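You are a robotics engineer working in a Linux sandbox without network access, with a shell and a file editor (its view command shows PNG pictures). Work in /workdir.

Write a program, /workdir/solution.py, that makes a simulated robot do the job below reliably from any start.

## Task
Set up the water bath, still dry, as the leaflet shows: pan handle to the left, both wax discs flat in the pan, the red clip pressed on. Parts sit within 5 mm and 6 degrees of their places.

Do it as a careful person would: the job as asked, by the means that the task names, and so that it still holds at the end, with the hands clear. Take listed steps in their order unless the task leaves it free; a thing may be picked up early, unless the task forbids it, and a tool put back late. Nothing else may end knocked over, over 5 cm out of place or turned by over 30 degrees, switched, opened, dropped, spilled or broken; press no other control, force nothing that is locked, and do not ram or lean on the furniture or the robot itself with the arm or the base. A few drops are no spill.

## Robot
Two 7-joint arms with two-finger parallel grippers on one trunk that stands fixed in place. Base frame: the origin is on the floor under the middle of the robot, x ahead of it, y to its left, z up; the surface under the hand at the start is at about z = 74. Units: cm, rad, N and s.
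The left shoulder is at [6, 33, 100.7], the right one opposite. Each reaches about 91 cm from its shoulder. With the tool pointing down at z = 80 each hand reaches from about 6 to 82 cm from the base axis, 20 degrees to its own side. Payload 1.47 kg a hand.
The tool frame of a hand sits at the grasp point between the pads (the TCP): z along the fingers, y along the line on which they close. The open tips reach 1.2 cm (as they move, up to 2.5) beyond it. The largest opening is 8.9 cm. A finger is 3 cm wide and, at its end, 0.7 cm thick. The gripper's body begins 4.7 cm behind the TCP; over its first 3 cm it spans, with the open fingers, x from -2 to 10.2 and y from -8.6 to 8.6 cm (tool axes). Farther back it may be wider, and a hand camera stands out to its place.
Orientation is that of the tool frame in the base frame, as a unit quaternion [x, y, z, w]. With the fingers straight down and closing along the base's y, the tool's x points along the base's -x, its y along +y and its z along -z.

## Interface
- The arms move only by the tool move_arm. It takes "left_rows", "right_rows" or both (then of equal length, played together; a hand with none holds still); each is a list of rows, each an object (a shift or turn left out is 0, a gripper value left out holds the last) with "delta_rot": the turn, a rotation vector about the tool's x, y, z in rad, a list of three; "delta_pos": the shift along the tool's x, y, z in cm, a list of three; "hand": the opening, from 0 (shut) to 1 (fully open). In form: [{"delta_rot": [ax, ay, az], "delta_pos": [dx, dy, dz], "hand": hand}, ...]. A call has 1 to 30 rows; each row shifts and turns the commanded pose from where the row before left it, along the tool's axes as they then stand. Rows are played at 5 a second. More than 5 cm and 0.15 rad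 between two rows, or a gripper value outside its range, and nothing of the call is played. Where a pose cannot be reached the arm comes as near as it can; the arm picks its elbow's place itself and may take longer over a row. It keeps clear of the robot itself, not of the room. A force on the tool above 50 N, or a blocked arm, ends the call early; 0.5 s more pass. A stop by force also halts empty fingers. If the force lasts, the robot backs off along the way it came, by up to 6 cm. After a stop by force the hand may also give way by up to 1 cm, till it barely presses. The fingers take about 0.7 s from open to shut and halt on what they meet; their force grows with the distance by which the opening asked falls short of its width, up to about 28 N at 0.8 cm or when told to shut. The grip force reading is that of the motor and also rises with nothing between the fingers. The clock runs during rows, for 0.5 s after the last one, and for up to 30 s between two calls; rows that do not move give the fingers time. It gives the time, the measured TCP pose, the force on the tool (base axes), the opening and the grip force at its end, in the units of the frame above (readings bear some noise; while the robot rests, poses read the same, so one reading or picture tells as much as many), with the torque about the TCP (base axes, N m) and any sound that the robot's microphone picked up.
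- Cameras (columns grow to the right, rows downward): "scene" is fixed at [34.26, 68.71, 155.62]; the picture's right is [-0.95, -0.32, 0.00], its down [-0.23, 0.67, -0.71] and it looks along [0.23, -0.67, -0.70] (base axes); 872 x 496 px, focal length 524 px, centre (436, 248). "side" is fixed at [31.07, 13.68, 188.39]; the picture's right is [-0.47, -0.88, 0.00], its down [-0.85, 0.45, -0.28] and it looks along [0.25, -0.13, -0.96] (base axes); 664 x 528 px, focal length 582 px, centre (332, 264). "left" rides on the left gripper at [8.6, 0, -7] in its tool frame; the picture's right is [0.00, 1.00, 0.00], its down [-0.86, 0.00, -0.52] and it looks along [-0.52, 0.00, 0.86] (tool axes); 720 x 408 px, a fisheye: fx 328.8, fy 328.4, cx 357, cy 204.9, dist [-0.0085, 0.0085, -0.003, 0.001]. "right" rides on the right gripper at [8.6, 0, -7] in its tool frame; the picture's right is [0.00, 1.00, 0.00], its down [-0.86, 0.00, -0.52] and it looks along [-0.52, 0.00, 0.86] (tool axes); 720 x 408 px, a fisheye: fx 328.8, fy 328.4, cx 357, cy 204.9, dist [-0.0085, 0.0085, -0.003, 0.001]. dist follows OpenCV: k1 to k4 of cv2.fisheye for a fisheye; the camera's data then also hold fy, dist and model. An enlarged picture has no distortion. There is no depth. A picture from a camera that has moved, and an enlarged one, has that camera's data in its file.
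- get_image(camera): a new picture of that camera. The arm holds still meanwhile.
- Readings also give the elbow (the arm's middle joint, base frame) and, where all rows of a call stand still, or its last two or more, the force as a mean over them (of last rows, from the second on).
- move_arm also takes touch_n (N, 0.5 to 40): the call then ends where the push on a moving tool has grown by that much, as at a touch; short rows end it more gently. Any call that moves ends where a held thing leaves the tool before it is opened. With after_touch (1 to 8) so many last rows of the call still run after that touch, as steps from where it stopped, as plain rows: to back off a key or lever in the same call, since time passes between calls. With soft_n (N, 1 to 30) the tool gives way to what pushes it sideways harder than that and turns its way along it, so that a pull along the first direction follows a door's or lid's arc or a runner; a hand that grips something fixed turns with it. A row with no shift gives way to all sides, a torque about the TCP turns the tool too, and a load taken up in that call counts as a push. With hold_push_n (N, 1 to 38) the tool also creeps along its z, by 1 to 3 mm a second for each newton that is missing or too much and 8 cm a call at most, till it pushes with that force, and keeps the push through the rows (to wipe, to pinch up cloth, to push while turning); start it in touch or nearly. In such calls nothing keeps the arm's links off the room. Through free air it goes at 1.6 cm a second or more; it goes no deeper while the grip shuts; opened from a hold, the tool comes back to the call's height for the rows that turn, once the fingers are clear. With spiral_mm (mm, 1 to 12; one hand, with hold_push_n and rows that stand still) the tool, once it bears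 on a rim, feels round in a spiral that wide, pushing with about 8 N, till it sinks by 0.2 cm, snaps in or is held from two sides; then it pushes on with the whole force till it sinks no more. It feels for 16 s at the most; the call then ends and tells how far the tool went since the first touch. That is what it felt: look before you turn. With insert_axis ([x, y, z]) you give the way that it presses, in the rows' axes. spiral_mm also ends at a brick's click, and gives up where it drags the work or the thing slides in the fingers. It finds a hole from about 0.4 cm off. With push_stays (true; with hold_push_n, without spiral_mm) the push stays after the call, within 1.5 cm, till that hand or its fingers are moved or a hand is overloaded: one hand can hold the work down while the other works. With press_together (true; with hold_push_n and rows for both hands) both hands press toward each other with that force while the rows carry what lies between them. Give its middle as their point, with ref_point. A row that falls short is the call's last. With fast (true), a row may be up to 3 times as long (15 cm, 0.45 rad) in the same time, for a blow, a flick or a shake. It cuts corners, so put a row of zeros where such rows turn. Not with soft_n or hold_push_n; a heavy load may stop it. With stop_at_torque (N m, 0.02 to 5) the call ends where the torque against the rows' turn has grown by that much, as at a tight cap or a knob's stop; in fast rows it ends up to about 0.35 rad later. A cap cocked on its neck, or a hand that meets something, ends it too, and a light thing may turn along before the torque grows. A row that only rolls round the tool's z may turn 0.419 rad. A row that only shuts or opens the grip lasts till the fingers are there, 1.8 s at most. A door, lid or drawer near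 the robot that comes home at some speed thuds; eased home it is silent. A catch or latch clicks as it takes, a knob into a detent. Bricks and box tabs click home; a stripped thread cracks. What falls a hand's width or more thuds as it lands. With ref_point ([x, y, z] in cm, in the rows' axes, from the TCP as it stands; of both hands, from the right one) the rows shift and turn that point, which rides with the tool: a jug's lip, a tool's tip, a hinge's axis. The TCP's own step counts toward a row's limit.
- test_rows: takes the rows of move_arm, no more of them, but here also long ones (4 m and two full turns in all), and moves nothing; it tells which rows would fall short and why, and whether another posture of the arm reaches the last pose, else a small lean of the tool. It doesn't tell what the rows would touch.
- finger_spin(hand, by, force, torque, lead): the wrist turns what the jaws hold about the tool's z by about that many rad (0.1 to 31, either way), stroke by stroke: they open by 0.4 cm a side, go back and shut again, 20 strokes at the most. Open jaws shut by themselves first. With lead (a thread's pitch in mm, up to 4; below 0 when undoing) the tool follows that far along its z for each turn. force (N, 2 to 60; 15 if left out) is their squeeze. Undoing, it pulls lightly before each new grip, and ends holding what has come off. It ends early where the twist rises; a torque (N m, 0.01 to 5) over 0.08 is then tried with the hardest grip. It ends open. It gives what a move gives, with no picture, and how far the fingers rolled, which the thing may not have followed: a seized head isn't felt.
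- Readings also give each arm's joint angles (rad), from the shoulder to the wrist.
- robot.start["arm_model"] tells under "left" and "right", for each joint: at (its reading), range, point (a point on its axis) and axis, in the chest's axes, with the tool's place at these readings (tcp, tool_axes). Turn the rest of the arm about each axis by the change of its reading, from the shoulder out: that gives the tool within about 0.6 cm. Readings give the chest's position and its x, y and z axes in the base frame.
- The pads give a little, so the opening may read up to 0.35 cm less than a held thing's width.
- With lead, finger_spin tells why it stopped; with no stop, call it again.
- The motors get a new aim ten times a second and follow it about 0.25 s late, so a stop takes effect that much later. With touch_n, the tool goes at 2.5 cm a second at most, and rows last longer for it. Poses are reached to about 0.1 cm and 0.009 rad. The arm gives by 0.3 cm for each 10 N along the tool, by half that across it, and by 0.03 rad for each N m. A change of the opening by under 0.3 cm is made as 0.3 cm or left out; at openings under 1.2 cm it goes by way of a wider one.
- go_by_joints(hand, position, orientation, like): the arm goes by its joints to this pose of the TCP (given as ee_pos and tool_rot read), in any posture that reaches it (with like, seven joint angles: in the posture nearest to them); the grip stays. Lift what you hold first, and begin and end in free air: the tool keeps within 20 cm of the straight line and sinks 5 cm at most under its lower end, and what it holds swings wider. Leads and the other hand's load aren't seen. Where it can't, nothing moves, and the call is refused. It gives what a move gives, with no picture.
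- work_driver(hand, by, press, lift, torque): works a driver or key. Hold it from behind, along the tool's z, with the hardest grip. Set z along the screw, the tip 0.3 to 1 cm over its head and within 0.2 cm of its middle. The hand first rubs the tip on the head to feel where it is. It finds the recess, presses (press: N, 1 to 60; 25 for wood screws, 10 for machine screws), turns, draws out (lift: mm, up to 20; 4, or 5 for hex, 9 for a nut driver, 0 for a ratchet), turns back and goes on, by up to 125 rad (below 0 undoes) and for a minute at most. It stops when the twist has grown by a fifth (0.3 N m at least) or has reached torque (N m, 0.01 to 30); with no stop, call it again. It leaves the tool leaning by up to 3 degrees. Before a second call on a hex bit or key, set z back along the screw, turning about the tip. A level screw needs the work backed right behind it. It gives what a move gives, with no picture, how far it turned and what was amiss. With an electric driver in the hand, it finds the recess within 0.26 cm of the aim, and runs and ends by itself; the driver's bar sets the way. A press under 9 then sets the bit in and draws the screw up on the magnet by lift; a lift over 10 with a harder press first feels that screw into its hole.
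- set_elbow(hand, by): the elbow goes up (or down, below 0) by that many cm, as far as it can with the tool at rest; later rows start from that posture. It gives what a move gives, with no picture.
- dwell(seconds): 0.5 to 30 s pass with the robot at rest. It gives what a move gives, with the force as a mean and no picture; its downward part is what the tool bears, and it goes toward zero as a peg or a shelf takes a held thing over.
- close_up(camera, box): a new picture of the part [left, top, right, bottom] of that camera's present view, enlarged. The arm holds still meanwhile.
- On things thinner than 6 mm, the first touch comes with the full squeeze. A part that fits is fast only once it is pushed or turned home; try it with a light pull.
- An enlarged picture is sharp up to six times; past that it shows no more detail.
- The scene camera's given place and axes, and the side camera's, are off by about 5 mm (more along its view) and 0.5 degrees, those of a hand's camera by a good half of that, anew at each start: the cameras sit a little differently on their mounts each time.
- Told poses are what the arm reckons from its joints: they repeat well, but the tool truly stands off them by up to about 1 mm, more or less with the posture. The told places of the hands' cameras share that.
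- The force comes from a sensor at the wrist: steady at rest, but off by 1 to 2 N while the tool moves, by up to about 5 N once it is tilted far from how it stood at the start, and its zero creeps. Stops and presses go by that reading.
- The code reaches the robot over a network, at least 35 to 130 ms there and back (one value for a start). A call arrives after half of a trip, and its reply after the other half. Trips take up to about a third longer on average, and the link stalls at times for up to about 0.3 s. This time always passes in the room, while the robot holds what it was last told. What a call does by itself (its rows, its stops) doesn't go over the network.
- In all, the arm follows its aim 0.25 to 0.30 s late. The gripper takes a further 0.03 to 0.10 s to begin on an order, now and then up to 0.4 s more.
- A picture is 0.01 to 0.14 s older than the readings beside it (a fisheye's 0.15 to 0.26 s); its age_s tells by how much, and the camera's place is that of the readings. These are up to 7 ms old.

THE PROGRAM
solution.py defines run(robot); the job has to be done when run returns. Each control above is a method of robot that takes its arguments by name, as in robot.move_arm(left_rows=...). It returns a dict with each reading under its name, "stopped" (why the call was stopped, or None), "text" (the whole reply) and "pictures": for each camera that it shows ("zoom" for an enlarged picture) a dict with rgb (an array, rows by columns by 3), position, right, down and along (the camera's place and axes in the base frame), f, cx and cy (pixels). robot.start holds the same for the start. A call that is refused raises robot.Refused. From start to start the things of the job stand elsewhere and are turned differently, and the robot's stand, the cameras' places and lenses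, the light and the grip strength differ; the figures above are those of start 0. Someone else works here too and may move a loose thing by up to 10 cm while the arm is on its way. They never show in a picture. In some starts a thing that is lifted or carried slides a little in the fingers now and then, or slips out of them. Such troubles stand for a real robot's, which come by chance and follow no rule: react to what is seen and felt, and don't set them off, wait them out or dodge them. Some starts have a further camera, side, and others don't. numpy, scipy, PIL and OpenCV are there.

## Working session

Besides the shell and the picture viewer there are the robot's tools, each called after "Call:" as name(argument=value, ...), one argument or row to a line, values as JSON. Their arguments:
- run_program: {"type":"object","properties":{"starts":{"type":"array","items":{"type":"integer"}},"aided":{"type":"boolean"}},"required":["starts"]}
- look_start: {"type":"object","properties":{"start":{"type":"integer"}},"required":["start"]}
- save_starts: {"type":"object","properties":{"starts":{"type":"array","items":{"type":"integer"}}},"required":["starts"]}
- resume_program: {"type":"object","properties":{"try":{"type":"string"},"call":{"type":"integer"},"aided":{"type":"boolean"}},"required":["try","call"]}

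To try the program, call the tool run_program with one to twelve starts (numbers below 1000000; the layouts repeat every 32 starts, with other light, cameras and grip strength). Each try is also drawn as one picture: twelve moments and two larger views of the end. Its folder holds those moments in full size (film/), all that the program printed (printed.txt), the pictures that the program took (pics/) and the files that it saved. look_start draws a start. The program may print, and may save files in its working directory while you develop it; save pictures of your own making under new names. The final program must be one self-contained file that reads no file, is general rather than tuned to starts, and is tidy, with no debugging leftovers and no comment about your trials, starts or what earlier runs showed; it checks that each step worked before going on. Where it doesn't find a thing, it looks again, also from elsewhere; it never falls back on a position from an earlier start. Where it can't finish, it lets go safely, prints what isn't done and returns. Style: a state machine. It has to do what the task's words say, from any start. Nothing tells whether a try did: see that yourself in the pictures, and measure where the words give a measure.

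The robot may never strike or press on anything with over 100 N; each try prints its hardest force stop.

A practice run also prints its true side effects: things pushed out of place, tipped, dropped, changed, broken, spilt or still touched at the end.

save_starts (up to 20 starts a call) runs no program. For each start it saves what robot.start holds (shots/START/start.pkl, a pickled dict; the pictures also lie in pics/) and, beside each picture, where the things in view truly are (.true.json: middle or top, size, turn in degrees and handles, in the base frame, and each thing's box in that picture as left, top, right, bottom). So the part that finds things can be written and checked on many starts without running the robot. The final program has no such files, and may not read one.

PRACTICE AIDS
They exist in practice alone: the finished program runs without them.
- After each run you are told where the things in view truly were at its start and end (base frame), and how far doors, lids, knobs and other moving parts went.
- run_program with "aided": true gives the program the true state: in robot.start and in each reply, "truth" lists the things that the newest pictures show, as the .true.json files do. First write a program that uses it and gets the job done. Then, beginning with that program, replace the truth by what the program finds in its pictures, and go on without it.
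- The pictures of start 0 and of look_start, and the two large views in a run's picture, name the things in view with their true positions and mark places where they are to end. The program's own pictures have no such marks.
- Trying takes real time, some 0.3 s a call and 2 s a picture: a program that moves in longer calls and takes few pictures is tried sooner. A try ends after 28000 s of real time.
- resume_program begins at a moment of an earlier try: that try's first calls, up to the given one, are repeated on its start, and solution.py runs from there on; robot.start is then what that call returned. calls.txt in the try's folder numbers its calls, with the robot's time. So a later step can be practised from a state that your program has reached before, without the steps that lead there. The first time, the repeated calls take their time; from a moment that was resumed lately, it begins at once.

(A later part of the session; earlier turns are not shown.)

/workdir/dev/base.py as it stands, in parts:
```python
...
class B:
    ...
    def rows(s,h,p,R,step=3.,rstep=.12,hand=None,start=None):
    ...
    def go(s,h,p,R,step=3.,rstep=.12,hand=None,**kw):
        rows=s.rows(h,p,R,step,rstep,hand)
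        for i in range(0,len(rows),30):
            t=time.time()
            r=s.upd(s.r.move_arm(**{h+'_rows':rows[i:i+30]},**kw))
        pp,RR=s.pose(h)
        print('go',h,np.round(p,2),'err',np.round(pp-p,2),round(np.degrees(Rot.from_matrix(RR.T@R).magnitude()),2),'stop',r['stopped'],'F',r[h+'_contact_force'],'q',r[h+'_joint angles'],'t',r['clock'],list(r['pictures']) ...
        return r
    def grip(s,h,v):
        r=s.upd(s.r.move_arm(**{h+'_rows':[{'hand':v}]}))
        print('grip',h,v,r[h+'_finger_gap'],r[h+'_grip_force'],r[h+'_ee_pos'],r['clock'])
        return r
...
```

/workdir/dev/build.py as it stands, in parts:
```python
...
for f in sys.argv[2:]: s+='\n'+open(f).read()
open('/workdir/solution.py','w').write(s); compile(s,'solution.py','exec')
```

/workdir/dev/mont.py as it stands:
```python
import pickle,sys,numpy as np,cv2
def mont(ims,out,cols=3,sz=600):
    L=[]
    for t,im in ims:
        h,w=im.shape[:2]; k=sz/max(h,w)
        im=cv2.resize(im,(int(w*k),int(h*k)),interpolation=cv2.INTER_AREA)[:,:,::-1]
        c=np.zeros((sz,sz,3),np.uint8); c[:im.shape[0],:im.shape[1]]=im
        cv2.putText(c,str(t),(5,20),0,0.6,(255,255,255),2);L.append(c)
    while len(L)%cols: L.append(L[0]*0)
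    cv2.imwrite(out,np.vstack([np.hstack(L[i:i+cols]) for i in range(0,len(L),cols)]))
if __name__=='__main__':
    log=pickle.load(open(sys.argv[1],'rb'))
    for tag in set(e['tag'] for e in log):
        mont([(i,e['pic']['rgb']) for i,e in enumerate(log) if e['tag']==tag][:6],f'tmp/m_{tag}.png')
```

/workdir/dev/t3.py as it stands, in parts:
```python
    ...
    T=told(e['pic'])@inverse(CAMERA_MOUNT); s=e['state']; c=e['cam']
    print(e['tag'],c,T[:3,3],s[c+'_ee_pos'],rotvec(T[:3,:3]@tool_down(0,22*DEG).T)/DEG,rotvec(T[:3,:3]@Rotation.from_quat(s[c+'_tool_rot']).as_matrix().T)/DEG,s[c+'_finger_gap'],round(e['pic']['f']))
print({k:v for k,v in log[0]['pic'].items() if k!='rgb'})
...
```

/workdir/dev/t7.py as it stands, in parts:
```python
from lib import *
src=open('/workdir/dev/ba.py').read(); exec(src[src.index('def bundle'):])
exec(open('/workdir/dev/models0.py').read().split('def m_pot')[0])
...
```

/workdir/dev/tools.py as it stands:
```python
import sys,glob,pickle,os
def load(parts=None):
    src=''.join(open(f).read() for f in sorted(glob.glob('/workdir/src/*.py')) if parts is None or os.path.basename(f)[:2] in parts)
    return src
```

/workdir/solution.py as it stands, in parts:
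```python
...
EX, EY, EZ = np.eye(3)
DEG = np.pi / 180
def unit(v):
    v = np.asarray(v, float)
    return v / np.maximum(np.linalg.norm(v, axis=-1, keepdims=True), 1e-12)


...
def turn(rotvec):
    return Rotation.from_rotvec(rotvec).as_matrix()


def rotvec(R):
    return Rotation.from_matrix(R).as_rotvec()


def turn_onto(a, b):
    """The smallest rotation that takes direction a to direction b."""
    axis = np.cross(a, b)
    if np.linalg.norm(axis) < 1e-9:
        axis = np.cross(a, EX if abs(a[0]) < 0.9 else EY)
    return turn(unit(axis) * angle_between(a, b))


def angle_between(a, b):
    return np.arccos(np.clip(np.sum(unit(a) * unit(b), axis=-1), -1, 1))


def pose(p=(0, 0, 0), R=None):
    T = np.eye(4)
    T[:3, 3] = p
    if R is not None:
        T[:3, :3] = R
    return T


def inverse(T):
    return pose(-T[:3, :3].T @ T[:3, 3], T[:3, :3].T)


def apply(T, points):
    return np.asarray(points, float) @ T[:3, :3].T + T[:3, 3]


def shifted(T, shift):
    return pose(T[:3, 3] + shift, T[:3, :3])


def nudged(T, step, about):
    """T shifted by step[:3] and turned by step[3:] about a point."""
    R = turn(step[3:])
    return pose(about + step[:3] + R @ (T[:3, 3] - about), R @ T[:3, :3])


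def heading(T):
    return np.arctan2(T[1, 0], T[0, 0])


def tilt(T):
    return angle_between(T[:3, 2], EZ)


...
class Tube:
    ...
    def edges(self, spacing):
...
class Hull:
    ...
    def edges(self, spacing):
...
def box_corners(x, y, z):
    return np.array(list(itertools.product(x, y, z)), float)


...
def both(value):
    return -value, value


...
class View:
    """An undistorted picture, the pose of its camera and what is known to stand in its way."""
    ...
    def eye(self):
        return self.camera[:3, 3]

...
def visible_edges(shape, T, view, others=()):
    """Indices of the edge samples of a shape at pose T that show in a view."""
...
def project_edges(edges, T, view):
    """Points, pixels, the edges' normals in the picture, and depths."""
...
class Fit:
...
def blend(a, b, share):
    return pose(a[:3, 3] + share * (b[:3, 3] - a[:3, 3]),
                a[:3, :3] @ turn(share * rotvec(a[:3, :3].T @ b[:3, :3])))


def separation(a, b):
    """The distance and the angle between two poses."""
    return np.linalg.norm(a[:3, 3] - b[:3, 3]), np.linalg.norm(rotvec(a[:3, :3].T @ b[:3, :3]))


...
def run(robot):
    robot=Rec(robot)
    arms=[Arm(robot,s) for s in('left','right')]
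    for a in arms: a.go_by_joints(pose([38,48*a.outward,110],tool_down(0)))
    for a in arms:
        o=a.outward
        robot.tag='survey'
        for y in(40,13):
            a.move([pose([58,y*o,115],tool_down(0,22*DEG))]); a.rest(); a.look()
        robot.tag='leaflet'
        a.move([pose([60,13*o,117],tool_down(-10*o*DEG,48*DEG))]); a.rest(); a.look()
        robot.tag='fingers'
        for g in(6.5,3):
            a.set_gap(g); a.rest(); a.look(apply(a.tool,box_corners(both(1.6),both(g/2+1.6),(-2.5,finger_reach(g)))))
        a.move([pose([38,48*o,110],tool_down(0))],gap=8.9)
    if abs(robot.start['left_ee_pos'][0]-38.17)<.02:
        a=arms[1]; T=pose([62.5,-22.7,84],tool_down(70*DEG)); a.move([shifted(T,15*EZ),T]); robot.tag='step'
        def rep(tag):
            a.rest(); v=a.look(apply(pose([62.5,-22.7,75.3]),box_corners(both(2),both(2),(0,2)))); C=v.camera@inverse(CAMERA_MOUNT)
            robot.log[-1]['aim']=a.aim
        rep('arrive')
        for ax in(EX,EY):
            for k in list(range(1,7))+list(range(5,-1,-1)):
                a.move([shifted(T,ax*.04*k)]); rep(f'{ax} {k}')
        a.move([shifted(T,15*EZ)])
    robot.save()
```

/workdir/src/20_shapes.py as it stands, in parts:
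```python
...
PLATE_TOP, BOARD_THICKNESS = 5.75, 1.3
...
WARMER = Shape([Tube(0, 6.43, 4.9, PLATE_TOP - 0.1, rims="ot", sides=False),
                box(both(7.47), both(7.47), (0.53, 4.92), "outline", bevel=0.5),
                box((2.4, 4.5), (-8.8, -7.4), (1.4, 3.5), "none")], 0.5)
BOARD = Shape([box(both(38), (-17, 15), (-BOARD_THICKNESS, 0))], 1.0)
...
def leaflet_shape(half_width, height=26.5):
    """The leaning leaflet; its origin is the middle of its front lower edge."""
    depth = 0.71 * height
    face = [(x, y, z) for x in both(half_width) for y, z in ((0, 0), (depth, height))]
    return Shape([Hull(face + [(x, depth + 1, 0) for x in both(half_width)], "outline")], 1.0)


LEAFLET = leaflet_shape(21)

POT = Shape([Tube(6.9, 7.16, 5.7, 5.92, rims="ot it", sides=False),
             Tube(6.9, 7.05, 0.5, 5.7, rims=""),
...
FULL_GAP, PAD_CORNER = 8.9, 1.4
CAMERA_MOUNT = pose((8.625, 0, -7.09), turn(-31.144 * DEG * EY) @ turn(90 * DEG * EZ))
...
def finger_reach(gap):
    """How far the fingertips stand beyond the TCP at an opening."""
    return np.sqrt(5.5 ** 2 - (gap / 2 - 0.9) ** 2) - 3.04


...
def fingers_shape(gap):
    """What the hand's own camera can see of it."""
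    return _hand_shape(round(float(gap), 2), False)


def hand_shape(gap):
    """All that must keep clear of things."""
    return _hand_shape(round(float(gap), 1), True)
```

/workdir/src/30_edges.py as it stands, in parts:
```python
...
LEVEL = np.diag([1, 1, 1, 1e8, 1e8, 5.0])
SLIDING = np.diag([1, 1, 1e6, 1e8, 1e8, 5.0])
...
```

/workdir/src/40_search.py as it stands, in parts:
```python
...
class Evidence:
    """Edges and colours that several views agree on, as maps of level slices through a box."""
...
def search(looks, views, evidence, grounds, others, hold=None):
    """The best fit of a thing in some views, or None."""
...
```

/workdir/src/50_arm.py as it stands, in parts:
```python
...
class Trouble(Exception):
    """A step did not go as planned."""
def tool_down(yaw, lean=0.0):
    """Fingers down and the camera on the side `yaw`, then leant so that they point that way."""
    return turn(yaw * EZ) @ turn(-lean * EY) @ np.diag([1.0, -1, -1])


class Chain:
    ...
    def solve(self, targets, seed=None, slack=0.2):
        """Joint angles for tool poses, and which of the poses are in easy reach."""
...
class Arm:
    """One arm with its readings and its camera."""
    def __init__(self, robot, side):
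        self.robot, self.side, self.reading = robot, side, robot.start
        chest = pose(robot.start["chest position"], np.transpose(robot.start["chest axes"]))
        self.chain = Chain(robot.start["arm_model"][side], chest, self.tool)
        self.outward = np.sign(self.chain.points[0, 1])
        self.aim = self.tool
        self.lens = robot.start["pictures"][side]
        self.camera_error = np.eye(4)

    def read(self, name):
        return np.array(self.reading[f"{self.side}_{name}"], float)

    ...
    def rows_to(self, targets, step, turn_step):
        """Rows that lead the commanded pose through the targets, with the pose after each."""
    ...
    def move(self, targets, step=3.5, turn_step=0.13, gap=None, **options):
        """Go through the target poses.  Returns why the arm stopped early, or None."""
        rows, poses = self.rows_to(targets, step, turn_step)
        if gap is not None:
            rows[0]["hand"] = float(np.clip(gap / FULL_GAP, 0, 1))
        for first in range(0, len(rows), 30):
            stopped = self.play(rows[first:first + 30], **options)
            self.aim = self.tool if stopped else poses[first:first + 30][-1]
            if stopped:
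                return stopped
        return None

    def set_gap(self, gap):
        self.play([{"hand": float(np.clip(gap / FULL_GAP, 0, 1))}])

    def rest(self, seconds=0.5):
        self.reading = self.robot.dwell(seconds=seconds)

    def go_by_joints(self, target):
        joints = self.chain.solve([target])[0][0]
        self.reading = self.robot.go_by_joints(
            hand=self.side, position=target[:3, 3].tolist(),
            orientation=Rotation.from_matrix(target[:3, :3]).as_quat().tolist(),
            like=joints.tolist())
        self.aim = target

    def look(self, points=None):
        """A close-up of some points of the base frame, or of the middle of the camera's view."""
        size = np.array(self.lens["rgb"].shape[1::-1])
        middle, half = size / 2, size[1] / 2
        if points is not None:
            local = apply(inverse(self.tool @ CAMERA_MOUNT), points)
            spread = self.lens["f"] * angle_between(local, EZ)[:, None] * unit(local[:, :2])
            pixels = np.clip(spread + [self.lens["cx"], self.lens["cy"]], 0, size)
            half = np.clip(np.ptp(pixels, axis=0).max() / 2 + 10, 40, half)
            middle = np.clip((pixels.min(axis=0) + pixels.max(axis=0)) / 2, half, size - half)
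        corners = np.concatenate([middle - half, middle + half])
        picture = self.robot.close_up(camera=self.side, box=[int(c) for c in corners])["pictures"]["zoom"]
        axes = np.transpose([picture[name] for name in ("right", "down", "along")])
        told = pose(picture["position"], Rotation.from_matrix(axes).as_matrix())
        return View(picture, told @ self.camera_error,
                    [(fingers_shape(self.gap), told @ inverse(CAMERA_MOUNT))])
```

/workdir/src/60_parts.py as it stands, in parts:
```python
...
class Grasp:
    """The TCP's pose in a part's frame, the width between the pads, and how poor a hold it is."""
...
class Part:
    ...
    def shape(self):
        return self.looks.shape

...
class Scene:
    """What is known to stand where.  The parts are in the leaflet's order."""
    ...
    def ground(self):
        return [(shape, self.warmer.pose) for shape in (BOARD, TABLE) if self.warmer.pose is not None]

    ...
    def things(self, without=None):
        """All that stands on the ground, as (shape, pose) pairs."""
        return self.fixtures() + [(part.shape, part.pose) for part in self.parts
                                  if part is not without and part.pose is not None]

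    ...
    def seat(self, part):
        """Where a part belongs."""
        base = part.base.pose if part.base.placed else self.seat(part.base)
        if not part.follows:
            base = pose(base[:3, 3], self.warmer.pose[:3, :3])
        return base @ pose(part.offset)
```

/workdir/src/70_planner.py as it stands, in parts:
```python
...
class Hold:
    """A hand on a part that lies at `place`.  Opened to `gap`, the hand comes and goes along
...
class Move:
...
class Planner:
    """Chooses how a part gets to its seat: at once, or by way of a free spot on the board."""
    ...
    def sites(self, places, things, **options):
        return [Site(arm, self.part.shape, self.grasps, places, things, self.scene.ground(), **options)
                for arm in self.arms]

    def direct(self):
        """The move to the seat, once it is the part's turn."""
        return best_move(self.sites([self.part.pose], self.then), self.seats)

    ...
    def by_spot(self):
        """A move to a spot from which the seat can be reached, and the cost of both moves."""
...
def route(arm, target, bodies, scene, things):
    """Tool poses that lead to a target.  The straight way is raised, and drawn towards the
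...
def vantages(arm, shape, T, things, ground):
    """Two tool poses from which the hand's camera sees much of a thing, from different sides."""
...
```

```bash
cd /workdir; python3 - <<'EOF'
p='src/50_arm.py'; s=open(p).read()
s=s.replace('''        rows, poses = self.rows_to(targets, step, turn_step)
        if gap is not None:
            rows[0]["hand"] = float(np.clip(gap / FULL_GAP, 0, 1))
''','''        rows, poses = self.rows_to(targets, step, turn_step)
        if gap is not None:
            rows[0 if gap < self.gap else -1]["hand"] = float(np.clip(gap / FULL_GAP, 0, 1))
''')
s=s.replace('''"""Go through the target poses.  Returns why the arm stopped early, or None."""''','''"""Go through the target poses; the fingers narrow to `gap` first, or widen to it last.
        Returns why the arm stopped early, or None."""''')
s=s.replace('''        size = np.array(self.lens["rgb"].shape[1::-1])
''','''        self.rest()
        size = np.array(self.lens["rgb"].shape[1::-1])
''')
s=s.replace('''        return View(picture, told @ self.camera_error,
                    [(fingers_shape(self.gap), told @ inverse(CAMERA_MOUNT))])
''','''        self.seen_tool = told @ inverse(CAMERA_MOUNT)
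        return View(picture, told @ self.camera_error, [(fingers_shape(self.gap), self.seen_tool)])

    def calibrate(self):
        """Find how the camera truly sits on its mount from where it sees the fingers."""
        errors = []
        for gap in (6.5, 3.0):
            self.set_gap(gap)
            view = self.look(apply(self.tool, box_corners(both(1.6), both(gap / 2 + 1.6), (-2.5, finger_reach(gap)))))
            fingers, tool = view.covers.pop()
            fit = fit_shape(fingers, tool, [view], blur=(0.3, 0.2, 0.1, 0.05, 0.03, 0.02, 0.015),
                            hold=np.diag([10, 10, 10, 4e4, 4e4, 4e4]))
            if fit.score > 0.5:
                errors.append(inverse(view.camera) @ tool @ inverse(fit.pose) @ view.camera)
        self.calibrated = len(errors) == 2 and separation(*errors)[0] < 0.12
        if errors:
            self.camera_error = self.camera_error @ blend(errors[0], errors[-1], 0.5)
''')
s=s.replace('''        self.aim = self.tool
        self.lens = robot.start["pictures"][side]
        self.camera_error = np.eye(4)
''','''        self.aim = self.seen_tool = self.tool
        self.lens = robot.start["pictures"][side]
        self.camera_error, self.calibrated = np.eye(4), False
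        self.parking = pose((38, 48 * self.outward, 110), tool_down(0))
''')
open(p,'w').write(s)
EOF
cat > src/80_skills.py <<'EOF'


# ---------------------------------------------------------------------------------------------
# Skills
# ---------------------------------------------------------------------------------------------

WORKSPACE = np.array([(36, -62, 72), (100, 62, 88)])
SURVEY_ROUNDS = [[((58, 40, 115), 0, 22), ((58, 13, 115), 0, 22)],
                 [((50, 48, 118), -50, 15), ((62, 24, 112), -80, 25), ((46, 4, 114), -20, 25)]]
GOOD_SCORE = 0.45
CLOSE_BLUR = (0.4, 0.25, 0.15, 0.08, 0.05, 0.03)
TOUCH = 2.5


class Lost(Trouble):
    """A thing is not where it was believed to be."""


def levelled(T, shape):
    centre = apply(T, shape.centre)
    return nudged(T, np.concatenate([np.zeros(3), rotvec(turn_onto(T[:3, 2], EZ))]), centre)


class Worker:
    """Moves the arms about the scene, looks at it, and keeps what is known of it up to date."""

    def __init__(self, robot):
        self.arms = [Arm(robot, side) for side in ("left", "right")]
        self.scene = Scene()
        self.arm = None
        self.held = None
        self.grip = None

    def nearest_arm(self, T):
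        return min(self.arms, key=lambda arm: np.linalg.norm(arm.chain.points[0] - T[:3, 3]))

    def travel(self, arm, target, gap=None):
        """Take a hand through free air to a pose, with the other hand out of the way."""
        if self.arm not in (None, arm):
            self.park()
        self.arm = arm
        bodies = [(hand_shape(min(arm.gap, gap or FULL_GAP)), np.eye(4))]
        if self.held:
            bodies.append((self.held.shape, inverse(self.grip.tool)))
        path = route(arm, target, bodies, self.scene, self.scene.things(self.held))
        self.follow(path, gap=gap)

    def follow(self, path, **options):
        stopped = self.arm.move(path, **options)
        if stopped:
            raise Trouble(f"the {self.arm.side} arm stopped: {stopped}")
        if separation(self.arm.tool, path[-1])[0] > 0.8:
            self.arm.aim = self.arm.tool
            raise Trouble(f"the {self.arm.side} arm fell short")

    def park(self):
        if self.arm:
            self.travel(self.arm, self.arm.parking, FULL_GAP)
        self.arm = None

    # Looking

    def survey(self):
        """Look over the workspace and find all that is not in its place yet."""
        views = []
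        for stations in SURVEY_ROUNDS:
            for arm in sorted(self.arms, key=lambda arm: arm is not self.arm):
                for (x, y, z), yaw, lean in stations:
                    R = tool_down(yaw * arm.outward * DEG, lean * DEG)
                    self.travel(arm, pose((x, y * arm.outward, z), R), FULL_GAP)
                    if not arm.calibrated:
                        arm.calibrate()
                        arm.set_gap(FULL_GAP)
                    views.append(arm.look())
            if self.find_fixtures(views) and self.find_parts(views):
                return

    def find_fixtures(self, views):
        scene = self.scene
        if scene.warmer.pose is None:
            fit = search(WARMER_LOOKS, views, Evidence(views, *WORKSPACE), np.arange(77, 83.1, 0.8), [])
            if fit is None:
                return False
            scene.warmer.pose = levelled(fit.pose, WARMER)
        if scene.leaflet is None:
            behind = apply(scene.warmer.pose, BOARD.outline)[:, 0].max() + 1.5
            evidence = Evidence(views, (behind, *WORKSPACE[0, 1:]), WORKSPACE[1])
            fit = search(LEAFLET_LOOKS, views, evidence, [scene.board_level - BOARD_THICKNESS], [], SLIDING)
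            scene.leaflet = (LEAFLET, fit.pose) if fit else (LEAFLET_ROOM, scene.warmer.pose @ LEAFLET_ROOM_PLACE)
        return True

    def find_parts(self, views):
        scene, evidence = self.scene, Evidence(views, *WORKSPACE)
        loose = [part for part in scene.parts if not part.placed]
        for part in loose:
            part.pose = None
        for part in loose:
            others = scene.things()
            fit = search(part.looks, views, evidence, scene.board_level - np.array([0, BOARD_THICKNESS]), others)
            if fit:
                part.pose = self.settled(part, fit, views, others, CLOSE_BLUR[1:4])
        return all(part.pose is not None for part in loose)

    def settled(self, part, fit, views, others, blur):
        """The pose of a fit, set level and onto the board where the views allow that."""
        if tilt(fit.pose) > 12 * DEG:
            return fit.pose
        start, hold = levelled(fit.pose, part.shape), LEVEL
        if abs(start[2, 3] - self.scene.board_level) < 0.3 and part is not self.scene.warmer:
            start[2, 3], hold = self.scene.board_level, SLIDING
        level = fit_shape(part.shape, start, views, others, blur, hold)
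        return level.pose if level.score > fit.score - 0.04 else fit.pose

    def inspect(self, part, arm=None):
        """Measure a part's pose from close by."""
        arm, scene = arm or self.nearest_arm(part.pose), self.scene
        others = [(shape, T) for shape, T in scene.things(part) if shape is not part.shape or T is not part.pose]
        views = []
        for tool in vantages(arm, part.shape, part.pose, others, scene.ground()):
            self.travel(arm, tool, FULL_GAP)
            views.append(arm.look(apply(part.pose, part.shape.outline * 1.2)))
        fit = fit_shape(part.shape, part.pose, views, others, CLOSE_BLUR)
        if fit.score < GOOD_SCORE or np.nanmin(fit.scores) < GOOD_SCORE - 0.1:
            raise Lost(f"the {part.name} is not where it was")
        part.pose = self.settled(part, fit, views, others, CLOSE_BLUR[2:])

    def glance(self, part, view, others):
        """Follow a part at rest in one more view; returns how far it lay off."""
        fit = fit_shape(part.shape, part.pose, [view], others, CLOSE_BLUR, SLIDING)
        if fit.score < GOOD_SCORE:
            raise Lost(f"the {part.name} is not where it was")
        moved, part.pose = separation(part.pose, fit.pose)[0], fit.pose
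        return moved

    def measure_grip(self, also=None):
        """See how the held part sits in the fingers, and where the part `also` stands."""
        arm, part = self.arm, self.held
        points = [apply(arm.tool @ inverse(self.grip.tool), part.shape.outline * 1.15)]
        if also:
            points.append(apply(also.pose, also.shape.outline))
        view = arm.look(np.vstack(points))
        tool, others = arm.seen_tool, self.scene.things(part)
        axes = np.kron(np.eye(2), tool[:3, :3])
        hold = axes @ np.diag([1, 100, 1, 300, 5, 300]) @ axes.T
        best = Fit(None)
        for swing in (0, 12, -12, 25, -25):
            start = tool @ pose(R=turn(swing * DEG * EY)) @ inverse(self.grip.tool)
            fit = fit_shape(part.shape, start, [view], others, CLOSE_BLUR, hold)
            best = max(best, fit, key=lambda fit: fit.score)
            if best.score > GOOD_SCORE + 0.15:
                break
        if best.score < GOOD_SCORE:
            raise Trouble(f"the {part.name} is not seen in the fingers")
        part.pose, self.grip = best.pose, Grasp(inverse(best.pose) @ tool, self.grip.width)
        if also:
            self.glance(also, view, [(shape, T) for shape, T in self.scene.things(also) if T is not also.pose])

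    # Handling

    def feel_towards(self, target, way, slow=0.8):
        """Move to a pose, slowly over the last stretch along `way`.  Returns whether a touch ended it."""
        stopped = None
        if (target[:3, 3] - self.arm.aim[:3, 3]) @ unit(way) > slow:
            stopped = self.arm.move([shifted(target, -slow * unit(way))], step=0.4, touch_n=TOUCH)
        return bool(stopped or self.arm.move([target], step=0.12, touch_n=TOUCH))

    def grasp(self, part, hold):
        """From the standoff, close the fingers on a part."""
        arm, tool = hold.arm, part.pose @ hold.grasp.tool
        self.follow([shifted(tool, hold.standoff)])
        if self.feel_towards(tool, -hold.standoff) and separation(arm.tool, tool)[0] > 0.3:
            arm.move([shifted(tool, hold.standoff)])
            raise Lost(f"the fingers met something on their way to the {part.name}")
        arm.set_gap(hold.grasp.width - 1.0)
        if not -0.6 < arm.gap - hold.grasp.width < 0.35:
            arm.set_gap(hold.gap)
            arm.move([shifted(tool, hold.standoff)])
            raise Lost(f"the fingers missed the {part.name}")
        self.held, self.grip, part.placed = part, hold.grasp, False

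    def lift(self, height):
        self.follow([shifted(self.arm.aim, 0.6 * EZ)], step=0.3)
        self.follow([shifted(self.arm.aim, (height - 0.6) * EZ)], step=1.2)

    def release(self, hold):
        """Open the fingers and draw them back."""
        arm, part = self.arm, self.held
        part.pose, self.held = arm.tool @ inverse(self.grip.tool), None
        arm.set_gap(hold.gap)
        self.follow([shifted(arm.aim, hold.standoff)], step=1.0)
EOF
cat > src/90_job.py <<'EOF'


# ---------------------------------------------------------------------------------------------
# The job
# ---------------------------------------------------------------------------------------------

PLACE_DISTANCE, PLACE_ANGLE = 0.35, 4 * DEG
MOST_PICKS, MOST_TROUBLES = 7, 16


class State(Enum):
    START = auto()
    SURVEY = auto()
    CHOOSE = auto()
    PLAN = auto()
    PICK = auto()
    CARRY = auto()
    PLACE = auto()
    PRESS = auto()
    CHECK = auto()
    RECOVER = auto()
    FINISH = auto()
    END = auto()


class Job:
    """The state machine.  Each state is a method that returns the next state."""

    def __init__(self, robot):
        self.robot, self.worker = robot, Worker(robot)
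        self.scene = self.worker.scene
        self.part = self.move = self.put = None
        self.to_seat = False
        self.foreseen = set()
        self.troubles = 0

    def run(self, state=State.START):
        while state is not State.END:
            try:
                state = getattr(self, state.name.lower())()
            except (Trouble, self.robot.Refused) as trouble:
                print(f"{state.name.lower()}: {trouble}")
                self.troubles += 1
                state = State.RECOVER if self.troubles < MOST_TROUBLES else State.END

    def start(self):
        for arm in self.worker.arms:
            arm.go_by_joints(arm.parking)
        return State.SURVEY

    def survey(self):
        scene, first = self.scene, self.scene.warmer.pose is None
        self.worker.survey()
        if scene.warmer.pose is None:
            raise Trouble("the warmer is not in sight")
        if first:
            self.worker.inspect(scene.warmer)
        return State.CHOOSE

    def choose(self):
        """Take the next part of the leaflet, unless a later one has to be moved out of a tight spot."""
        scene = self.scene
        waiting = [part for part in scene.parts if not part.placed]
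        if not waiting:
            return State.FINISH
        if waiting[0].pose is None:
            raise Lost(f"the {waiting[0].name} is not in sight")
        self.part = waiting[0]
        for later in waiting[1:]:
            if later.pose is not None and later not in self.foreseen and later.shape.radius < 5:
                self.foreseen.add(later)
                if Planner(scene, self.worker.arms, later).direct() is None:
                    self.part = later
                    break
        return State.PLAN

    def plan(self):
        scene, part = self.scene, self.part
        self.worker.inspect(part)
        planner = Planner(scene, self.worker.arms, part)
        in_turn = all(earlier.placed for earlier in scene.parts[:scene.parts.index(part)])
        self.move = planner.direct()
        if self.move and not in_turn:
            return State.CHOOSE
        self.to_seat = self.move is not None
        self.move = self.move or planner.by_spot()[0]
        if self.move is None:
            if in_turn:
                raise Trouble(f"the {part.name} cannot be grasped where it lies")
            return State.CHOOSE
        return State.PICK

    def pick(self):
        worker, part, hold = self.worker, self.part, self.move.pick
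        worker.travel(hold.arm, shifted(hold.tool, hold.standoff), hold.gap)
        view = hold.arm.look(apply(part.pose, part.shape.outline * 1.2))
        if worker.glance(part, view, self.scene.things(part)) > 0.5:
            return State.PLAN
        worker.grasp(part, hold)
        worker.lift(LIFT)
        worker.measure_grip()
        return State.CARRY

    def plan_put(self):
        """The hold that puts the part down, as it now sits in the fingers."""
        worker, scene, part = self.worker, self.scene, self.part
        planner = Planner(scene, [worker.arm], part, [worker.grip])
        site = (planner.seats if self.to_seat else planner.sites([self.move.put.place], planner.now))[0]
        hold = site.hold(0)
        if hold is None:
            raise Trouble(f"the {part.name} sits badly in the fingers")
        return hold

    def carry(self):
        worker, part = self.worker, self.part
        hover = (part.hover if self.to_seat else LIFT) * EZ
        self.put = self.plan_put()
        worker.travel(worker.arm, shifted(self.put.tool, hover))
        for _ in range(4):
            worker.measure_grip(part.base if self.to_seat else None)
            self.put = self.plan_put()
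            above = shifted(self.put.tool, hover)
            distance, angle = separation(worker.arm.aim, above)
            if distance < 1.0 and angle < 8 * DEG:
                worker.follow([above], step=0.5, turn_step=0.05)
            else:
                worker.travel(worker.arm, above)
            if distance < 0.3 and angle < 2 * DEG:
                return State.PRESS if self.to_seat and part is self.scene.clip else State.PLACE
        raise Trouble(f"the {part.name} does not stay put in the fingers")

    def place(self):
        worker, part, put = self.worker, self.part, self.put
        falls = self.to_seat and part.falls[0] > 0
        touched = worker.feel_towards(shifted(put.tool, -0.5 * EZ * (not falls)), -EZ, 1.2)
        if touched and worker.arm.tool[2, 3] - put.tool[2, 3] > 0.45:
            worker.lift(2.0)
            self.troubles += 1
            print(f"the {part.name} caught on its way down")
            return State.CARRY
        worker.release(put)
        if self.to_seat:
            part.pose = shifted(part.pose, (self.scene.seat(part)[2, 3] - part.pose[2, 3]) * EZ)
            return State.CHECK
        return State.CHOOSE

    def press(self):
        return State.END

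    def check(self):
        part = self.part
        self.worker.inspect(part, self.worker.arm)
        distance, angle = part.errors(part.pose, self.scene.seat(part))
        part.placed = distance < PLACE_DISTANCE and angle < PLACE_ANGLE
        if not part.placed:
            self.troubles += 1
            print(f"the {part.name} sits {distance:.2f} cm and {angle / DEG:.1f} degrees off")
        return State.CHOOSE

    def recover(self):
        return State.END

    def finish(self):
        self.worker.park()
        return State.END


def run(robot):
    Job(robot).run()
EOF
python3 - <<'EOF'
p='/workdir/src/20_shapes.py'; s=open(p).read()
s=s.replace("LEAFLET = leaflet_shape(21)\n","LEAFLET = leaflet_shape(21)\nLEAFLET_ROOM, LEAFLET_ROOM_PLACE = leaflet_shape(38), pose((0, 16, -BOARD_THICKNESS))\n")
open(p,'w').write(s)
EOF
cat > dev/h.py <<'EOF'

# ---- development harness
import pickle,time as _t,os,traceback
np.set_printoptions(precision=2,suppress=True,linewidth=170)
OPT=__OPT__
_log=open('dev.txt','w')
def D(*a): print(*a,file=_log,flush=True)
def vec(T): return np.r_[T[:3,3],rotvec(T[:3,:3])/DEG]
class Rec:
    def __init__(s,r): s._r=r; s.start=r.start; s.Refused=r.Refused; s.n=0; s.clock=0; s.truth=None; s.views=[]
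    def __getattr__(s,n):
        f=getattr(s._r,n)
        def g(**k):
            r=f(**k); s.n+=1; s.clock=r.get('clock',s.clock)
            if r.get('truth'): s.truth=r['truth']
            snd=[l for l in r['text'].split('\n') if any(w in l.lower() for w in('sound','thud','click','heard'))]
            if r.get('stopped') or snd:
                side='left' if 'left_rows' in k else 'right'
                D(f'   #{s.n} {n} stop:',r.get('stopped'),snd,np.array(r.get(side+'_contact_force',[])))
            return r
        return g
_fit=fit_shape; FITS=[]
def fit_shape(shape,start,views,others=(),*a,**k):
    f=_fit(shape,start,views,others,*a,**k); FITS.append((shape,start,views,others,f)); del FITS[:-12]; return f
def overlay(v,shape,T,others,out=420):
    px=project_edges(shape.edges[visible_edges(shape,T,v,others)],T,v)[1]; k=out/max(v.size)
    im=np.clip(cv2.resize(v.rgb,None,fx=k,fy=k,interpolation=cv2.INTER_AREA)*1.3,0,255).astype(np.uint8)
    for u in (px+.5)*k-.5: cv2.circle(im,(int(u[0]*16),int(u[1]*16)),12,(0,255,0),-1,cv2.LINE_AA,4)
    c=np.zeros((out,out,3),np.uint8); c[:im.shape[0],:im.shape[1]]=im[:out,:out]; return c[:,:,::-1]
def traced(cls,name):
    f=getattr(cls,name)
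    def g(self,*a,**k):
        FITS.clear(); part=a[0] if a and name!='measure_grip' else self.held; before=part.pose; grip=self.grip
        try: return f(self,*a,**k)
        finally:
            mine=[x for x in FITS if x[0] is part.shape] or LAST
            LAST[:]=mine; n=ROBOT.n
            if mine:
                sh,st,vs,oth,ft=max(mine,key=lambda x:x[4].score)
                ch=vec(inverse(grip.tool)@self.grip.tool) if name=='measure_grip' else np.r_[part.pose[:3,3]-before[:3,3],rotvec(part.pose[:3,:3]@before[:3,:3].T)/DEG]
                D(f'  #{n} {name} {part.name}',[round(float(x[4].score),2) for x in mine],np.array(ft.scores),ft.count,'d',ch,'at',part.pose[:3,3],f'tilt {tilt(ft.pose)/DEG:.1f} hd {heading(part.pose)/DEG:.1f}')
                cv2.imwrite(f'v{n:03d}_{name[:4]}_{part.name[:5].strip()}.jpg',np.hstack([overlay(v,sh,ft.pose,oth) for v in vs]))
                if OPT.get('views'): pickle.dump(dict(part=part.name,start=st,pose=ft.pose,views=[dict(rgb=v.rgb,f=v.f,cx=v.centre[0]+.5,cy=v.centre[1]+.5,camera=v.camera,tool=v.covers[0][1]) for v in vs],gap=self.arm.gap,scene=snap(JOB)),open(f'v{n:03d}_{name[:4]}_{part.name[:5].strip()}.pkl','wb'))
    setattr(cls,name,g)
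LAST=[]
for _n in('inspect','glance','measure_grip'): traced(Worker,_n)
def snap(job):
    w,sc=job.worker,job.scene; allp=[sc.warmer]+sc.parts
    ix=lambda p:None if p is None else allp.index(p)
    H=lambda h:h and (h.arm.side,h.grasp.tool,h.grasp.width,h.place,h.gap,h.standoff,h.cost)
    return dict(parts=[(p.pose,p.placed) for p in allp],leaf=sc.leaflet and (sc.leaflet[0] is LEAFLET,sc.leaflet[1]),part=ix(job.part),held=ix(w.held),grip=w.grip and (w.grip.tool,w.grip.width),
      arm=w.arm and w.arm.side,arms=[(a.aim,a.camera_error,a.calibrated) for a in w.arms],move=job.move and (H(job.move.pick),H(job.move.put)),put=H(job.put),to_seat=job.to_seat,foreseen=[ix(p) for p in job.foreseen])
def restore(job,d):
    w,sc=job.worker,job.scene; allp=[sc.warmer]+sc.parts; A={a.side:a for a in w.arms}
    P=lambda i:None if i is None else allp[i]
    H=lambda h:h and Hold(A[h[0]],Grasp(h[1],h[2]),*h[3:])
    for p,(T,pl) in zip(allp,d['parts']): p.pose,p.placed=T,pl
    sc.leaflet=d['leaf'] and (LEAFLET if d['leaf'][0] else LEAFLET_ROOM,d['leaf'][1]); job.part=P(d['part']); w.held=P(d['held']); w.grip=d['grip'] and Grasp(*d['grip'])
    w.arm=A.get(d['arm']); job.move=d['move'] and Move(*map(H,d['move'])); job.put=H(d['put']); job.to_seat=d['to_seat']; job.foreseen={P(i) for i in d['foreseen']}
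    for a,x in zip(w.arms,d['arms']): a.aim,a.camera_error,a.calibrated=x
def hdesc(h): return f"{h.arm.side[0]} w{h.grasp.width} g{h.gap:.1f} c{h.cost:.1f} sl{angle_between(h.tool[:3,2],-EZ)/DEG:.0f} at{h.tool[:3,3]} cam{np.arctan2(h.tool[1,0],h.tool[0,0])/DEG:.0f}"
def staged(state):
    f=getattr(Job,state.name.lower())
    def g(self):
        pickle.dump(dict(snap(self),state=state.name,start=START),open(f's{ROBOT.n:03d}_{state.name}.pkl','wb'))
        D(f'#{ROBOT.n} t{ROBOT.clock:.0f} w{_t.time()-T0:.0f} cpu{_t.process_time():.0f} {state.name} {self.part.name if self.part else ""}')
        if OPT.get('until')==(state.name,self.part and self.part.name): return State.END
        try: r=f(self)
        except Exception as e: D('  !!',repr(e)); raise
        if state is State.PLAN and self.move: D('  plan',self.to_seat,hdesc(self.move.pick),'->',hdesc(self.move.put))
        if state is State.SURVEY: D('  leaf',self.scene.leaflet[0] is LEAFLET,'cal',[(a.calibrated,vec(a.camera_error)) for a in self.worker.arms],[p.name for p in self.scene.parts if p.pose is None])
        if state is State.CHECK: D('  err',vec(inverse(self.scene.seat(self.part))@self.part.pose))
        return r
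    setattr(Job,state.name.lower(),g)
def run(robot):
    global ROBOT,JOB,START,T0
    T0=_t.time(); ROBOT=Rec(robot); state=State.START
    d=OPT.get('resume') and pickle.load(open(OPT['resume'],'rb'))
    START=d['start'] if d else dict({k:v for k,v in robot.start.items() if k not in('pictures','truth')},pictures={s:dict(robot.start['pictures'][s],rgb=np.zeros(robot.start['pictures'][s]['rgb'].shape[:2]+(0,))) for s in('left','right')})
    ROBOT.start=START; JOB=Job(ROBOT)
    if d:
        ROBOT.n=int(os.path.basename(OPT['resume'])[1:4]); restore(JOB,d); state=State[d['state']]
        r=robot.start if 'left_ee_pos' in robot.start else ROBOT.dwell(seconds=.5)
        for a in JOB.worker.arms: a.reading=r
    for s in State:
        if s is not State.END: staged(s)
    try: (experiment(JOB) if 'experiment' in globals() else JOB.run(state))
    except Exception: D(traceback.format_exc()); print(traceback.format_exc()[-600:])
    D(f'end #{ROBOT.n} t{ROBOT.clock:.0f} w{_t.time()-T0:.0f}')
EOF
cat > dev/b.py <<'EOF'
# usage: b.py "{opts}" [extra files]   |  b.py final
import sys; sys.path.insert(0,'/workdir/dev')
from tools import load
s=load()
if sys.argv[1:]!=['final']:
    s+=open('/workdir/dev/h.py').read().replace('__OPT__',sys.argv[1] if len(sys.argv)>1 else '{}')
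    for f in sys.argv[2:]: s+='\n'+open(f).read()
open('/workdir/solution.py','w').write(s); compile(s,'solution.py','exec')
EOF
python3 dev/b.py "{'views':1}"
```

```text
(no output)
```

Call:
run_program(
  starts=[0],
)

```text
start 0: the program ran to its end; ended at 310 s after 170 calls; force stops 0; side effects: none; picture: runs/009_start0/film.png
truly, at the start (base frame, cm): enamel pot middle [67.9, 28.0, 78.3], turned 167.0 degrees; trivet middle [50.5, 28.6, 76.1], turned 93.0 degrees; steam collar middle [71.1, -41.2, 76.7], turned -77.0 degrees; melting pan middle [53.5, -40.2, 80.4], turned -83.0 degrees; wax disc middle [49.2, 10.5, 76.1], turned -114.0 degrees; wax disc middle [62.2, 10.4, 76.1], turned 8.0 degrees; dial thermometer middle [54.1, -20.8, 77.2], turned 48.0 degrees; thermometer clip middle [62.6, -22.7, 76.4], turned -18.0 degrees; wax warmer middle [62.4, -7.0, 78.2], turned -90.0 degrees; yellow work board middle [62.0, -7.0, 76.9], turned -90.0 degrees
truly, at the end (base frame, cm): enamel pot middle [63.0, -7.0, 84.1], turned 90.0 degrees; trivet middle [61.9, -6.5, 82.3], turned 150.0 degrees; steam collar middle [62.9, -6.9, 87.8], turned -90.0 degrees; melting pan middle [62.9, -2.1, 88.2], turned -90.0 degrees; wax disc middle [49.2, 10.5, 76.1], turned -114.0 degrees; wax disc middle [62.2, 10.4, 76.1], turned 8.0 degrees; dial thermometer middle [54.3, -20.5, 77.2], turned 48.0 degrees; thermometer clip middle [62.6, -22.7, 76.4], turned -18.0 degrees; wax warmer middle [62.4, -7.0, 78.2], turned -90.0 degrees; yellow work board middle [62.0, -7.0, 76.9], turned -90.0 degrees; water bath leaflet middle [92.2, 2.8, 87.3], turned -98.0 degrees
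plan: the left hand finds no free way
```

```bash
cd /workdir; cat runs/009_start0/dev.txt; ls runs/009_start0 | tr '\n' ' '; tail -3 runs/009_start0/calls.txt
```

```text
#0 t0 w0 cpu0 START 
#2 t6 w3 cpu0 SURVEY 
  #35 inspect warmer [0.72, 0.68] [0.76 0.68] 404 d [-0.    0.02  0.06  0.   -0.    0.01] at [63.   -7.   75.28] tilt 0.7 hd -90.0
  leaf True cal [(np.True_, array([ 0.3 , -0.19, -0.08, -0.02,  0.09,  0.17])), (np.True_, array([ 0.18, -0.11, -0.34,  0.15, -0.09, -0.14]))] []
#35 t53 w41 cpu8 CHOOSE 
#35 t53 w58 cpu25 PLAN pot
  #42 inspect pot [0.85, 0.81] [0.88 0.82] 415 d [ 0.01 -0.07  0.06 -0.   -0.    0.03] at [67.89 27.94 75.28] tilt 0.3 hd 166.8
  plan True l w0.44 g2.0 c0.0 sl0 at[61.14 29.52 81.  ] cam77 -> l w0.44 g1.1 c0.0 sl0 at[63.   -0.06 86.75] cam-0
#42 t86 w75 cpu25 PICK pot
  #46 glance pot [0.83] [0.83] 189 d [-0.08 -0.01 -0.   -0.   -0.    0.03] at [67.82 27.92 75.28] tilt 0.0 hd 166.8
  #54 measure_grip pot [0.72] [0.72] 154 d [ 0.05 -0.06 -0.36 -0.16  0.12  0.04] at [67.74 27.86 79.61] tilt 0.2 hd 166.7
#54 t111 w91 cpu26 CARRY pot
  #57 glance warmer [0.92] [0.92] 49 d [-0.03 -0.01  0.   -0.   -0.    0.15] at [62.97 -7.   75.28] tilt 0.0 hd -89.9
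  #57 measure_grip pot [0.92] [0.92] 49 d [ 0.04  0.01 -0.44 -0.07 -0.5   0.24] at [63.04 -6.93 82.81] tilt 0.0 hd 90.2
  #60 glance warmer [0.85] [0.85] 61 d [-0.05 -0.02  0.    0.   -0.    0.04] at [62.92 -7.02 75.28] tilt 0.0 hd -89.8
  #60 measure_grip pot [0.85] [0.85] 61 d [-0.   -0.    0.01 -0.08 -0.   -0.01] at [62.94 -6.97 83.28] tilt 0.0 hd 90.2
#61 t120 w101 cpu26 PLACE pot
   #63 move_arm stop: stopped in row 11 (left hand): the force on the tool changed by as much as was asked; the commanded pose now lies on the row's line, as far along as the tool got [] [-0.4  0.3 -1.7]
#65 t128 w108 cpu26 CHECK pot
  #71 inspect pot [0.89, 0.88] [0.91 0.88] 397 d [ 0.06 -0.02  0.06  0.05  0.14  0.01] at [62.96 -6.96 81.09] tilt 0.3 hd 90.2
  err [ -0.06   0.04   0.06   0.    -0.   179.99]
#71 t134 w113 cpu26 CHOOSE pot
#71 t134 w113 cpu26 PLAN trivet
  #77 inspect trivet [0.83, 0.73] [0.82 0.84] 627 d [-0.01 -0.04  0.14  0.11  0.03 -0.14] at [50.56 27.19 75.36] tilt 0.1 hd 93.4
  plan True l w7.58 g8.9 c0.1 sl8 at[50.52 27.96 77.93] cam-87 -> l w7.58 g8.3 c0.2 sl8 at[62.28 -6.58 83.96] cam-30
#77 t146 w120 cpu27 PICK trivet
  #80 glance trivet [0.86] [0.86] 300 d [ 0.   -0.06 -0.    0.    0.    0.07] at [50.56 27.13 75.36] tilt 0.1 hd 93.5
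  #88 measure_grip trivet [0.81] [0.81] 277 d [ 0.11 -0.01 -0.02 -0.29 -0.06 -0.02] at [50.51 27.18 79.88] tilt 0.2 hd 93.4
#88 t161 w131 cpu27 CARRY trivet
  #91 glance pot [0.81] [0.81] 120 d [-0.05 -0.03 -0.   -0.   -0.   -0.21] at [62.91 -6.99 81.09] tilt 0.0 hd 90.0
  #91 measure_grip trivet [0.81] [0.81] 120 d [ 0.04  0.02 -0.26  0.28 -0.06 -1.03] at [62.95 -7.12 88.65] tilt 0.0 hd 149.0
#92 t169 w138 cpu28 PLACE trivet
   #94 move_arm stop: stopped in row 8 (left hand): the force on the tool changed by as much as was asked; the commanded pose now lies on the row's line, as far along as the tool got [] [ 0.1 -0.2  0.3]
#96 t178 w146 cpu28 CHECK trivet
  #102 inspect trivet [0.77, 0.76] [0.78 0.76] 585 d [0.07 0.01 0.18 0.25 0.28 0.11] at [63.06 -7.15 81.57] tilt 0.4 hd 150.0
  err [   0.16    0.14    0.18   -0.      0.   -120.14]
#102 t185 w151 cpu28 CHOOSE trivet
#102 t185 w151 cpu28 PLAN collar
  #110 inspect collar [0.83, 0.81] [0.85 0.81] 541 d [-0.07 -0.    0.06  0.   -0.   -0.09] at [ 71.06 -41.26  75.28] tilt 0.2 hd 102.7
  plan True r w3.49 g5.1 c0.0 sl0 at[ 69.78 -35.55  77.93] cam13 -> r w3.49 g4.2 c0.0 sl0 at[62.89 -1.14 88.93] cam0
#110 t205 w162 cpu29 PICK collar
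  #113 glance collar [0.85] [0.85] 226 d [-0.03 -0.01 -0.    0.   -0.   -0.04] at [ 71.03 -41.27  75.28] tilt 0.0 hd 102.6
  #121 measure_grip collar [0.85] [0.85] 206 d [-0.09 -0.05  0.04  0.06  0.21 -0.93] at [ 70.84 -41.3   79.74] tilt 0.2 hd 101.6
#121 t220 w174 cpu29 CARRY collar
  #124 glance pot [0.78] [0.78] 90 d [ 0.01  0.03 -0.    0.   -0.    0.1 ] at [62.92 -6.96 81.09] tilt 0.0 hd 90.1
  #124 measure_grip collar [0.78] [0.78] 90 d [-0.02  0.02 -0.02  0.09 -0.07 -0.16] at [62.9  -7.03 88.9 ] tilt 0.0 hd 90.1
#125 t227 w181 cpu29 PLACE collar
   #127 move_arm stop: stopped in row 9 (right hand): the force on the tool changed by as much as was asked; the commanded pose now lies on the row's line, as far along as the tool got [] [-0.2  0.   0.1]
#129 t234 w188 cpu29 CHECK collar
  #135 inspect collar [0.83, 0.83] [0.85 0.82] 540 d [ 0.06 -0.07  0.11  0.03  0.09  0.14] at [62.93 -6.95 86.4 ] tilt 0.2 hd 90.2
  err [  -0.01    0.      0.11    0.      0.   -179.97]
#135 t243 w195 cpu30 CHOOSE collar
#135 t243 w195 cpu30 PLAN pan
  #141 inspect pan [0.73, 0.73] [0.72 0.73] 878 d [-0.04  0.03  0.06  0.   -0.   -0.03] at [ 54.06 -45.04  75.28] tilt 0.0 hd -82.9
  plan True r w0.65 g2.2 c0.0 sl0 at[ 51.5  -48.33  83.51] cam-38 -> r w0.65 g1.4 c0.1 sl0 at[59.99 -9.91 91.33] cam-45
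#141 t255 w203 cpu31 PICK pan
  #144 glance pan [0.7] [0.7] 416 d [-0.01  0.01  0.    0.    0.   -0.1 ] at [ 54.05 -45.03  75.28] tilt 0.0 hd -83.0
  #152 measure_grip pan [0.68] [0.68] 347 d [ 0.06 -0.02  0.08  4.22  0.11 -0.14] at [ 53.52 -45.61  79.52] tilt 4.3 hd -82.8
#152 t271 w216 cpu31 CARRY pan
  #155 glance collar [0.81] [0.81] 131 d [-0.03  0.01 -0.   -0.    0.   -0.12] at [62.9  -6.94 86.4 ] tilt 0.0 hd 90.1
  #155 measure_grip pan [0.81] [0.81] 131 d [ 0.02 -0.   -0.28  0.69 -0.47 -0.13] at [62.89 -7.14 88.99] tilt 0.0 hd -90.0
#156 t278 w224 cpu32 PLACE pan
   #158 move_arm stop: stopped in row 9 (right hand): the force on the tool changed by as much as was asked; the commanded pose now lies on the row's line, as far along as the tool got [] [ 0.1 -0.4  0.3]
#160 t286 w233 cpu32 CHECK pan
  #166 inspect pan [0.67, 0.67] [0.69 0.66] 864 d [ 0.04 -0.07  0.01 -0.3  -0.06 -0.05] at [62.88 -6.98 83.12] tilt 0.8 hd -90.0
  err [ 0.03 -0.01  0.01 -0.   -0.   -0.21]
#166 t299 w242 cpu32 CHOOSE pan
#166 t299 w242 cpu32 PLAN lower wax disc
  #170 inspect lower wax disc [0.67, 0.67] [0.69 0.66] 864 d [0. 0. 0. 0. 0. 0.] at [62.16 10.4  75.22] tilt 0.8 hd -13.2
  !! Trouble('the left hand finds no free way')
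#170 t310 w249 cpu33 RECOVER lower wax disc
end #170 t310 w249
calls.txt dev.txt film film.png pics printed.txt s000_START.pkl s002_SURVEY.pkl s035_CHOOSE.pkl s035_PLAN.pkl s042_PICK.pkl s054_CARRY.pkl s061_PLACE.pkl s065_CHECK.pkl s071_CHOOSE.pkl s071_PLAN.pkl s077_PICK.pkl s088_CARRY.pkl s092_PLACE.pkl s096_CHECK.pkl s102_CHOOSE.pkl s102_PLAN.pkl s110_PICK.pkl s121_CARRY.pkl s125_PLACE.pkl s129_CHECK.pkl s135_CHOOSE.pkl s135_PLAN.pkl s141_PICK.pkl s152_CARRY.pkl s156_PLACE.pkl s160_CHECK.pkl s166_CHOOSE.pkl s166_PLAN.pkl s170_RECOVER.pkl solution.py v035_insp_warme.jpg v035_insp_warme.pkl v042_insp_pot.jpg v042_insp_pot.pkl v046_glan_pot.jpg v046_glan_pot.pkl v054_meas_pot.jpg v054_meas_pot.pkl v057_glan_warme.jpg v057_glan_warme.pkl v057_meas_pot.jpg v057_meas_pot.pkl v060_glan_warme.jpg v060_glan_warme.pkl v060_meas_pot.jpg v060_meas_pot.pkl v071_insp_pot.jpg v071_insp_pot.pkl v077_insp_trive.jpg v077_insp_trive.pkl v080_glan_trive.jpg v080_glan_trive.pkl v088_meas_trive.jpg v088_meas_trive.pkl v091_glan_pot.jpg v091_glan_pot.pkl v091_meas_trive.jpg v091_meas_trive.pkl v102_insp_trive.jpg v102_insp_trive.pkl v110_insp_colla.jpg v110_insp_colla.pkl v113_glan_colla.jpg v113_glan_colla.pkl v121_meas_colla.jpg v121_meas_colla.pkl v124_glan_pot.jpg v124_glan_pot.pkl v124_meas_colla.jpg v124_meas_colla.pkl v135_insp_colla.jpg v135_insp_colla.pkl v141_insp_pan.jpg v141_insp_pan.pkl v144_glan_pan.jpg v144_glan_pan.pkl v152_meas_pan.jpg v152_meas_pan.pkl v155_glan_colla.jpg v155_glan_colla.pkl v155_meas_pan.jpg v155_meas_pan.pkl v166_insp_pan.jpg v166_insp_pan.pkl v170_insp_lower.jpg v170_insp_lower.pkl 168 308.9 s move_arm
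169 310.0 s dwell
170 310.1 s close_up
```

```bash
cd /workdir; cat > dev/off.py <<'EOF'
from lib import *
from types import SimpleNamespace as NS
_h=open('/workdir/dev/h.py').read()
exec(_h[_h.index('def snap'):_h.index('def staged')])
def load_job(f):
    d=pickle.load(open(f,'rb')); job=Job(NS(start=d['start'],Refused=Exception)); restore(job,d)
    for a in job.worker.arms:
        q=a.chain.solve([a.aim])[0][0]
        a.reading=dict(a.reading,**{a.side+'_ee_pos':a.aim[:3,3],a.side+'_tool_rot':Rotation.from_matrix(a.aim[:3,:3]).as_quat(),a.side+'_joint angles':q})
    return job
def load_views(f):
    d=pickle.load(open(f,'rb'))
    d['V']=[View(v,v['camera'],[(fingers_shape(d['gap']),v['tool'])]) for v in d['views']]
    return d
EOF
cat > dev/t11.py <<'EOF'
from off import *
job=load_job('runs/009_start0/s170_RECOVER.pkl'); sc=job.scene; a=job.worker.arm; p=job.part
print(a.aim,a.joints)
j0=load_job('runs/009_start0/s166_PLAN.pkl')
V=vantages(j0.worker.arms[0],p.shape,p.pose,sc.things(p),sc.ground())
for T in V: print(T,a.chain.solve([T]),a.chain.solve([T],[a.joints]))
print(a.chain.low,a.chain.high)
route(a,V[1],[(hand_shape(8.9),np.eye(4))],sc,sc.things())
EOF
python3 dev/t11.py
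```

```text
[[ 0.5    0.866  0.    64.19 ]
 [ 0.866 -0.5    0.    13.916]
 [-0.    -0.    -1.    89.921]
 [ 0.     0.     0.     1.   ]] [0.317 0.541 0.    1.497 0.    1.105 1.364]
[[ 0.5    0.866  0.    64.19 ]
 [ 0.866 -0.5    0.    13.916]
 [ 0.     0.    -1.    89.921]
 [ 0.     0.     0.     1.   ]] (array([[0.317, 0.541, 0.   , 1.497, 0.   , 1.105, 1.364]]), array([ True])) (array([[0.317, 0.541, 0.   , 1.497, 0.   , 1.105, 1.364]]), array([ True]))
[[-0.5    0.866  0.    60.131]
 [ 0.866  0.5    0.    13.916]
 [ 0.     0.    -1.    89.921]
 [ 0.     0.     0.     1.   ]] (array([[0.338, 0.407, 0.   , 1.702, 0.001, 1.032, 2.432]]), array([ True])) (array([[ 0.348,  0.407, -0.011,  1.702,  0.006,  1.032,  2.429]]), array([ True]))
[-2.834 -1.805 -2.834  0.78  -2.     0.25  -2.834] [2.834 1.839 2.834 2.939 2.    2.887 2.834]
```

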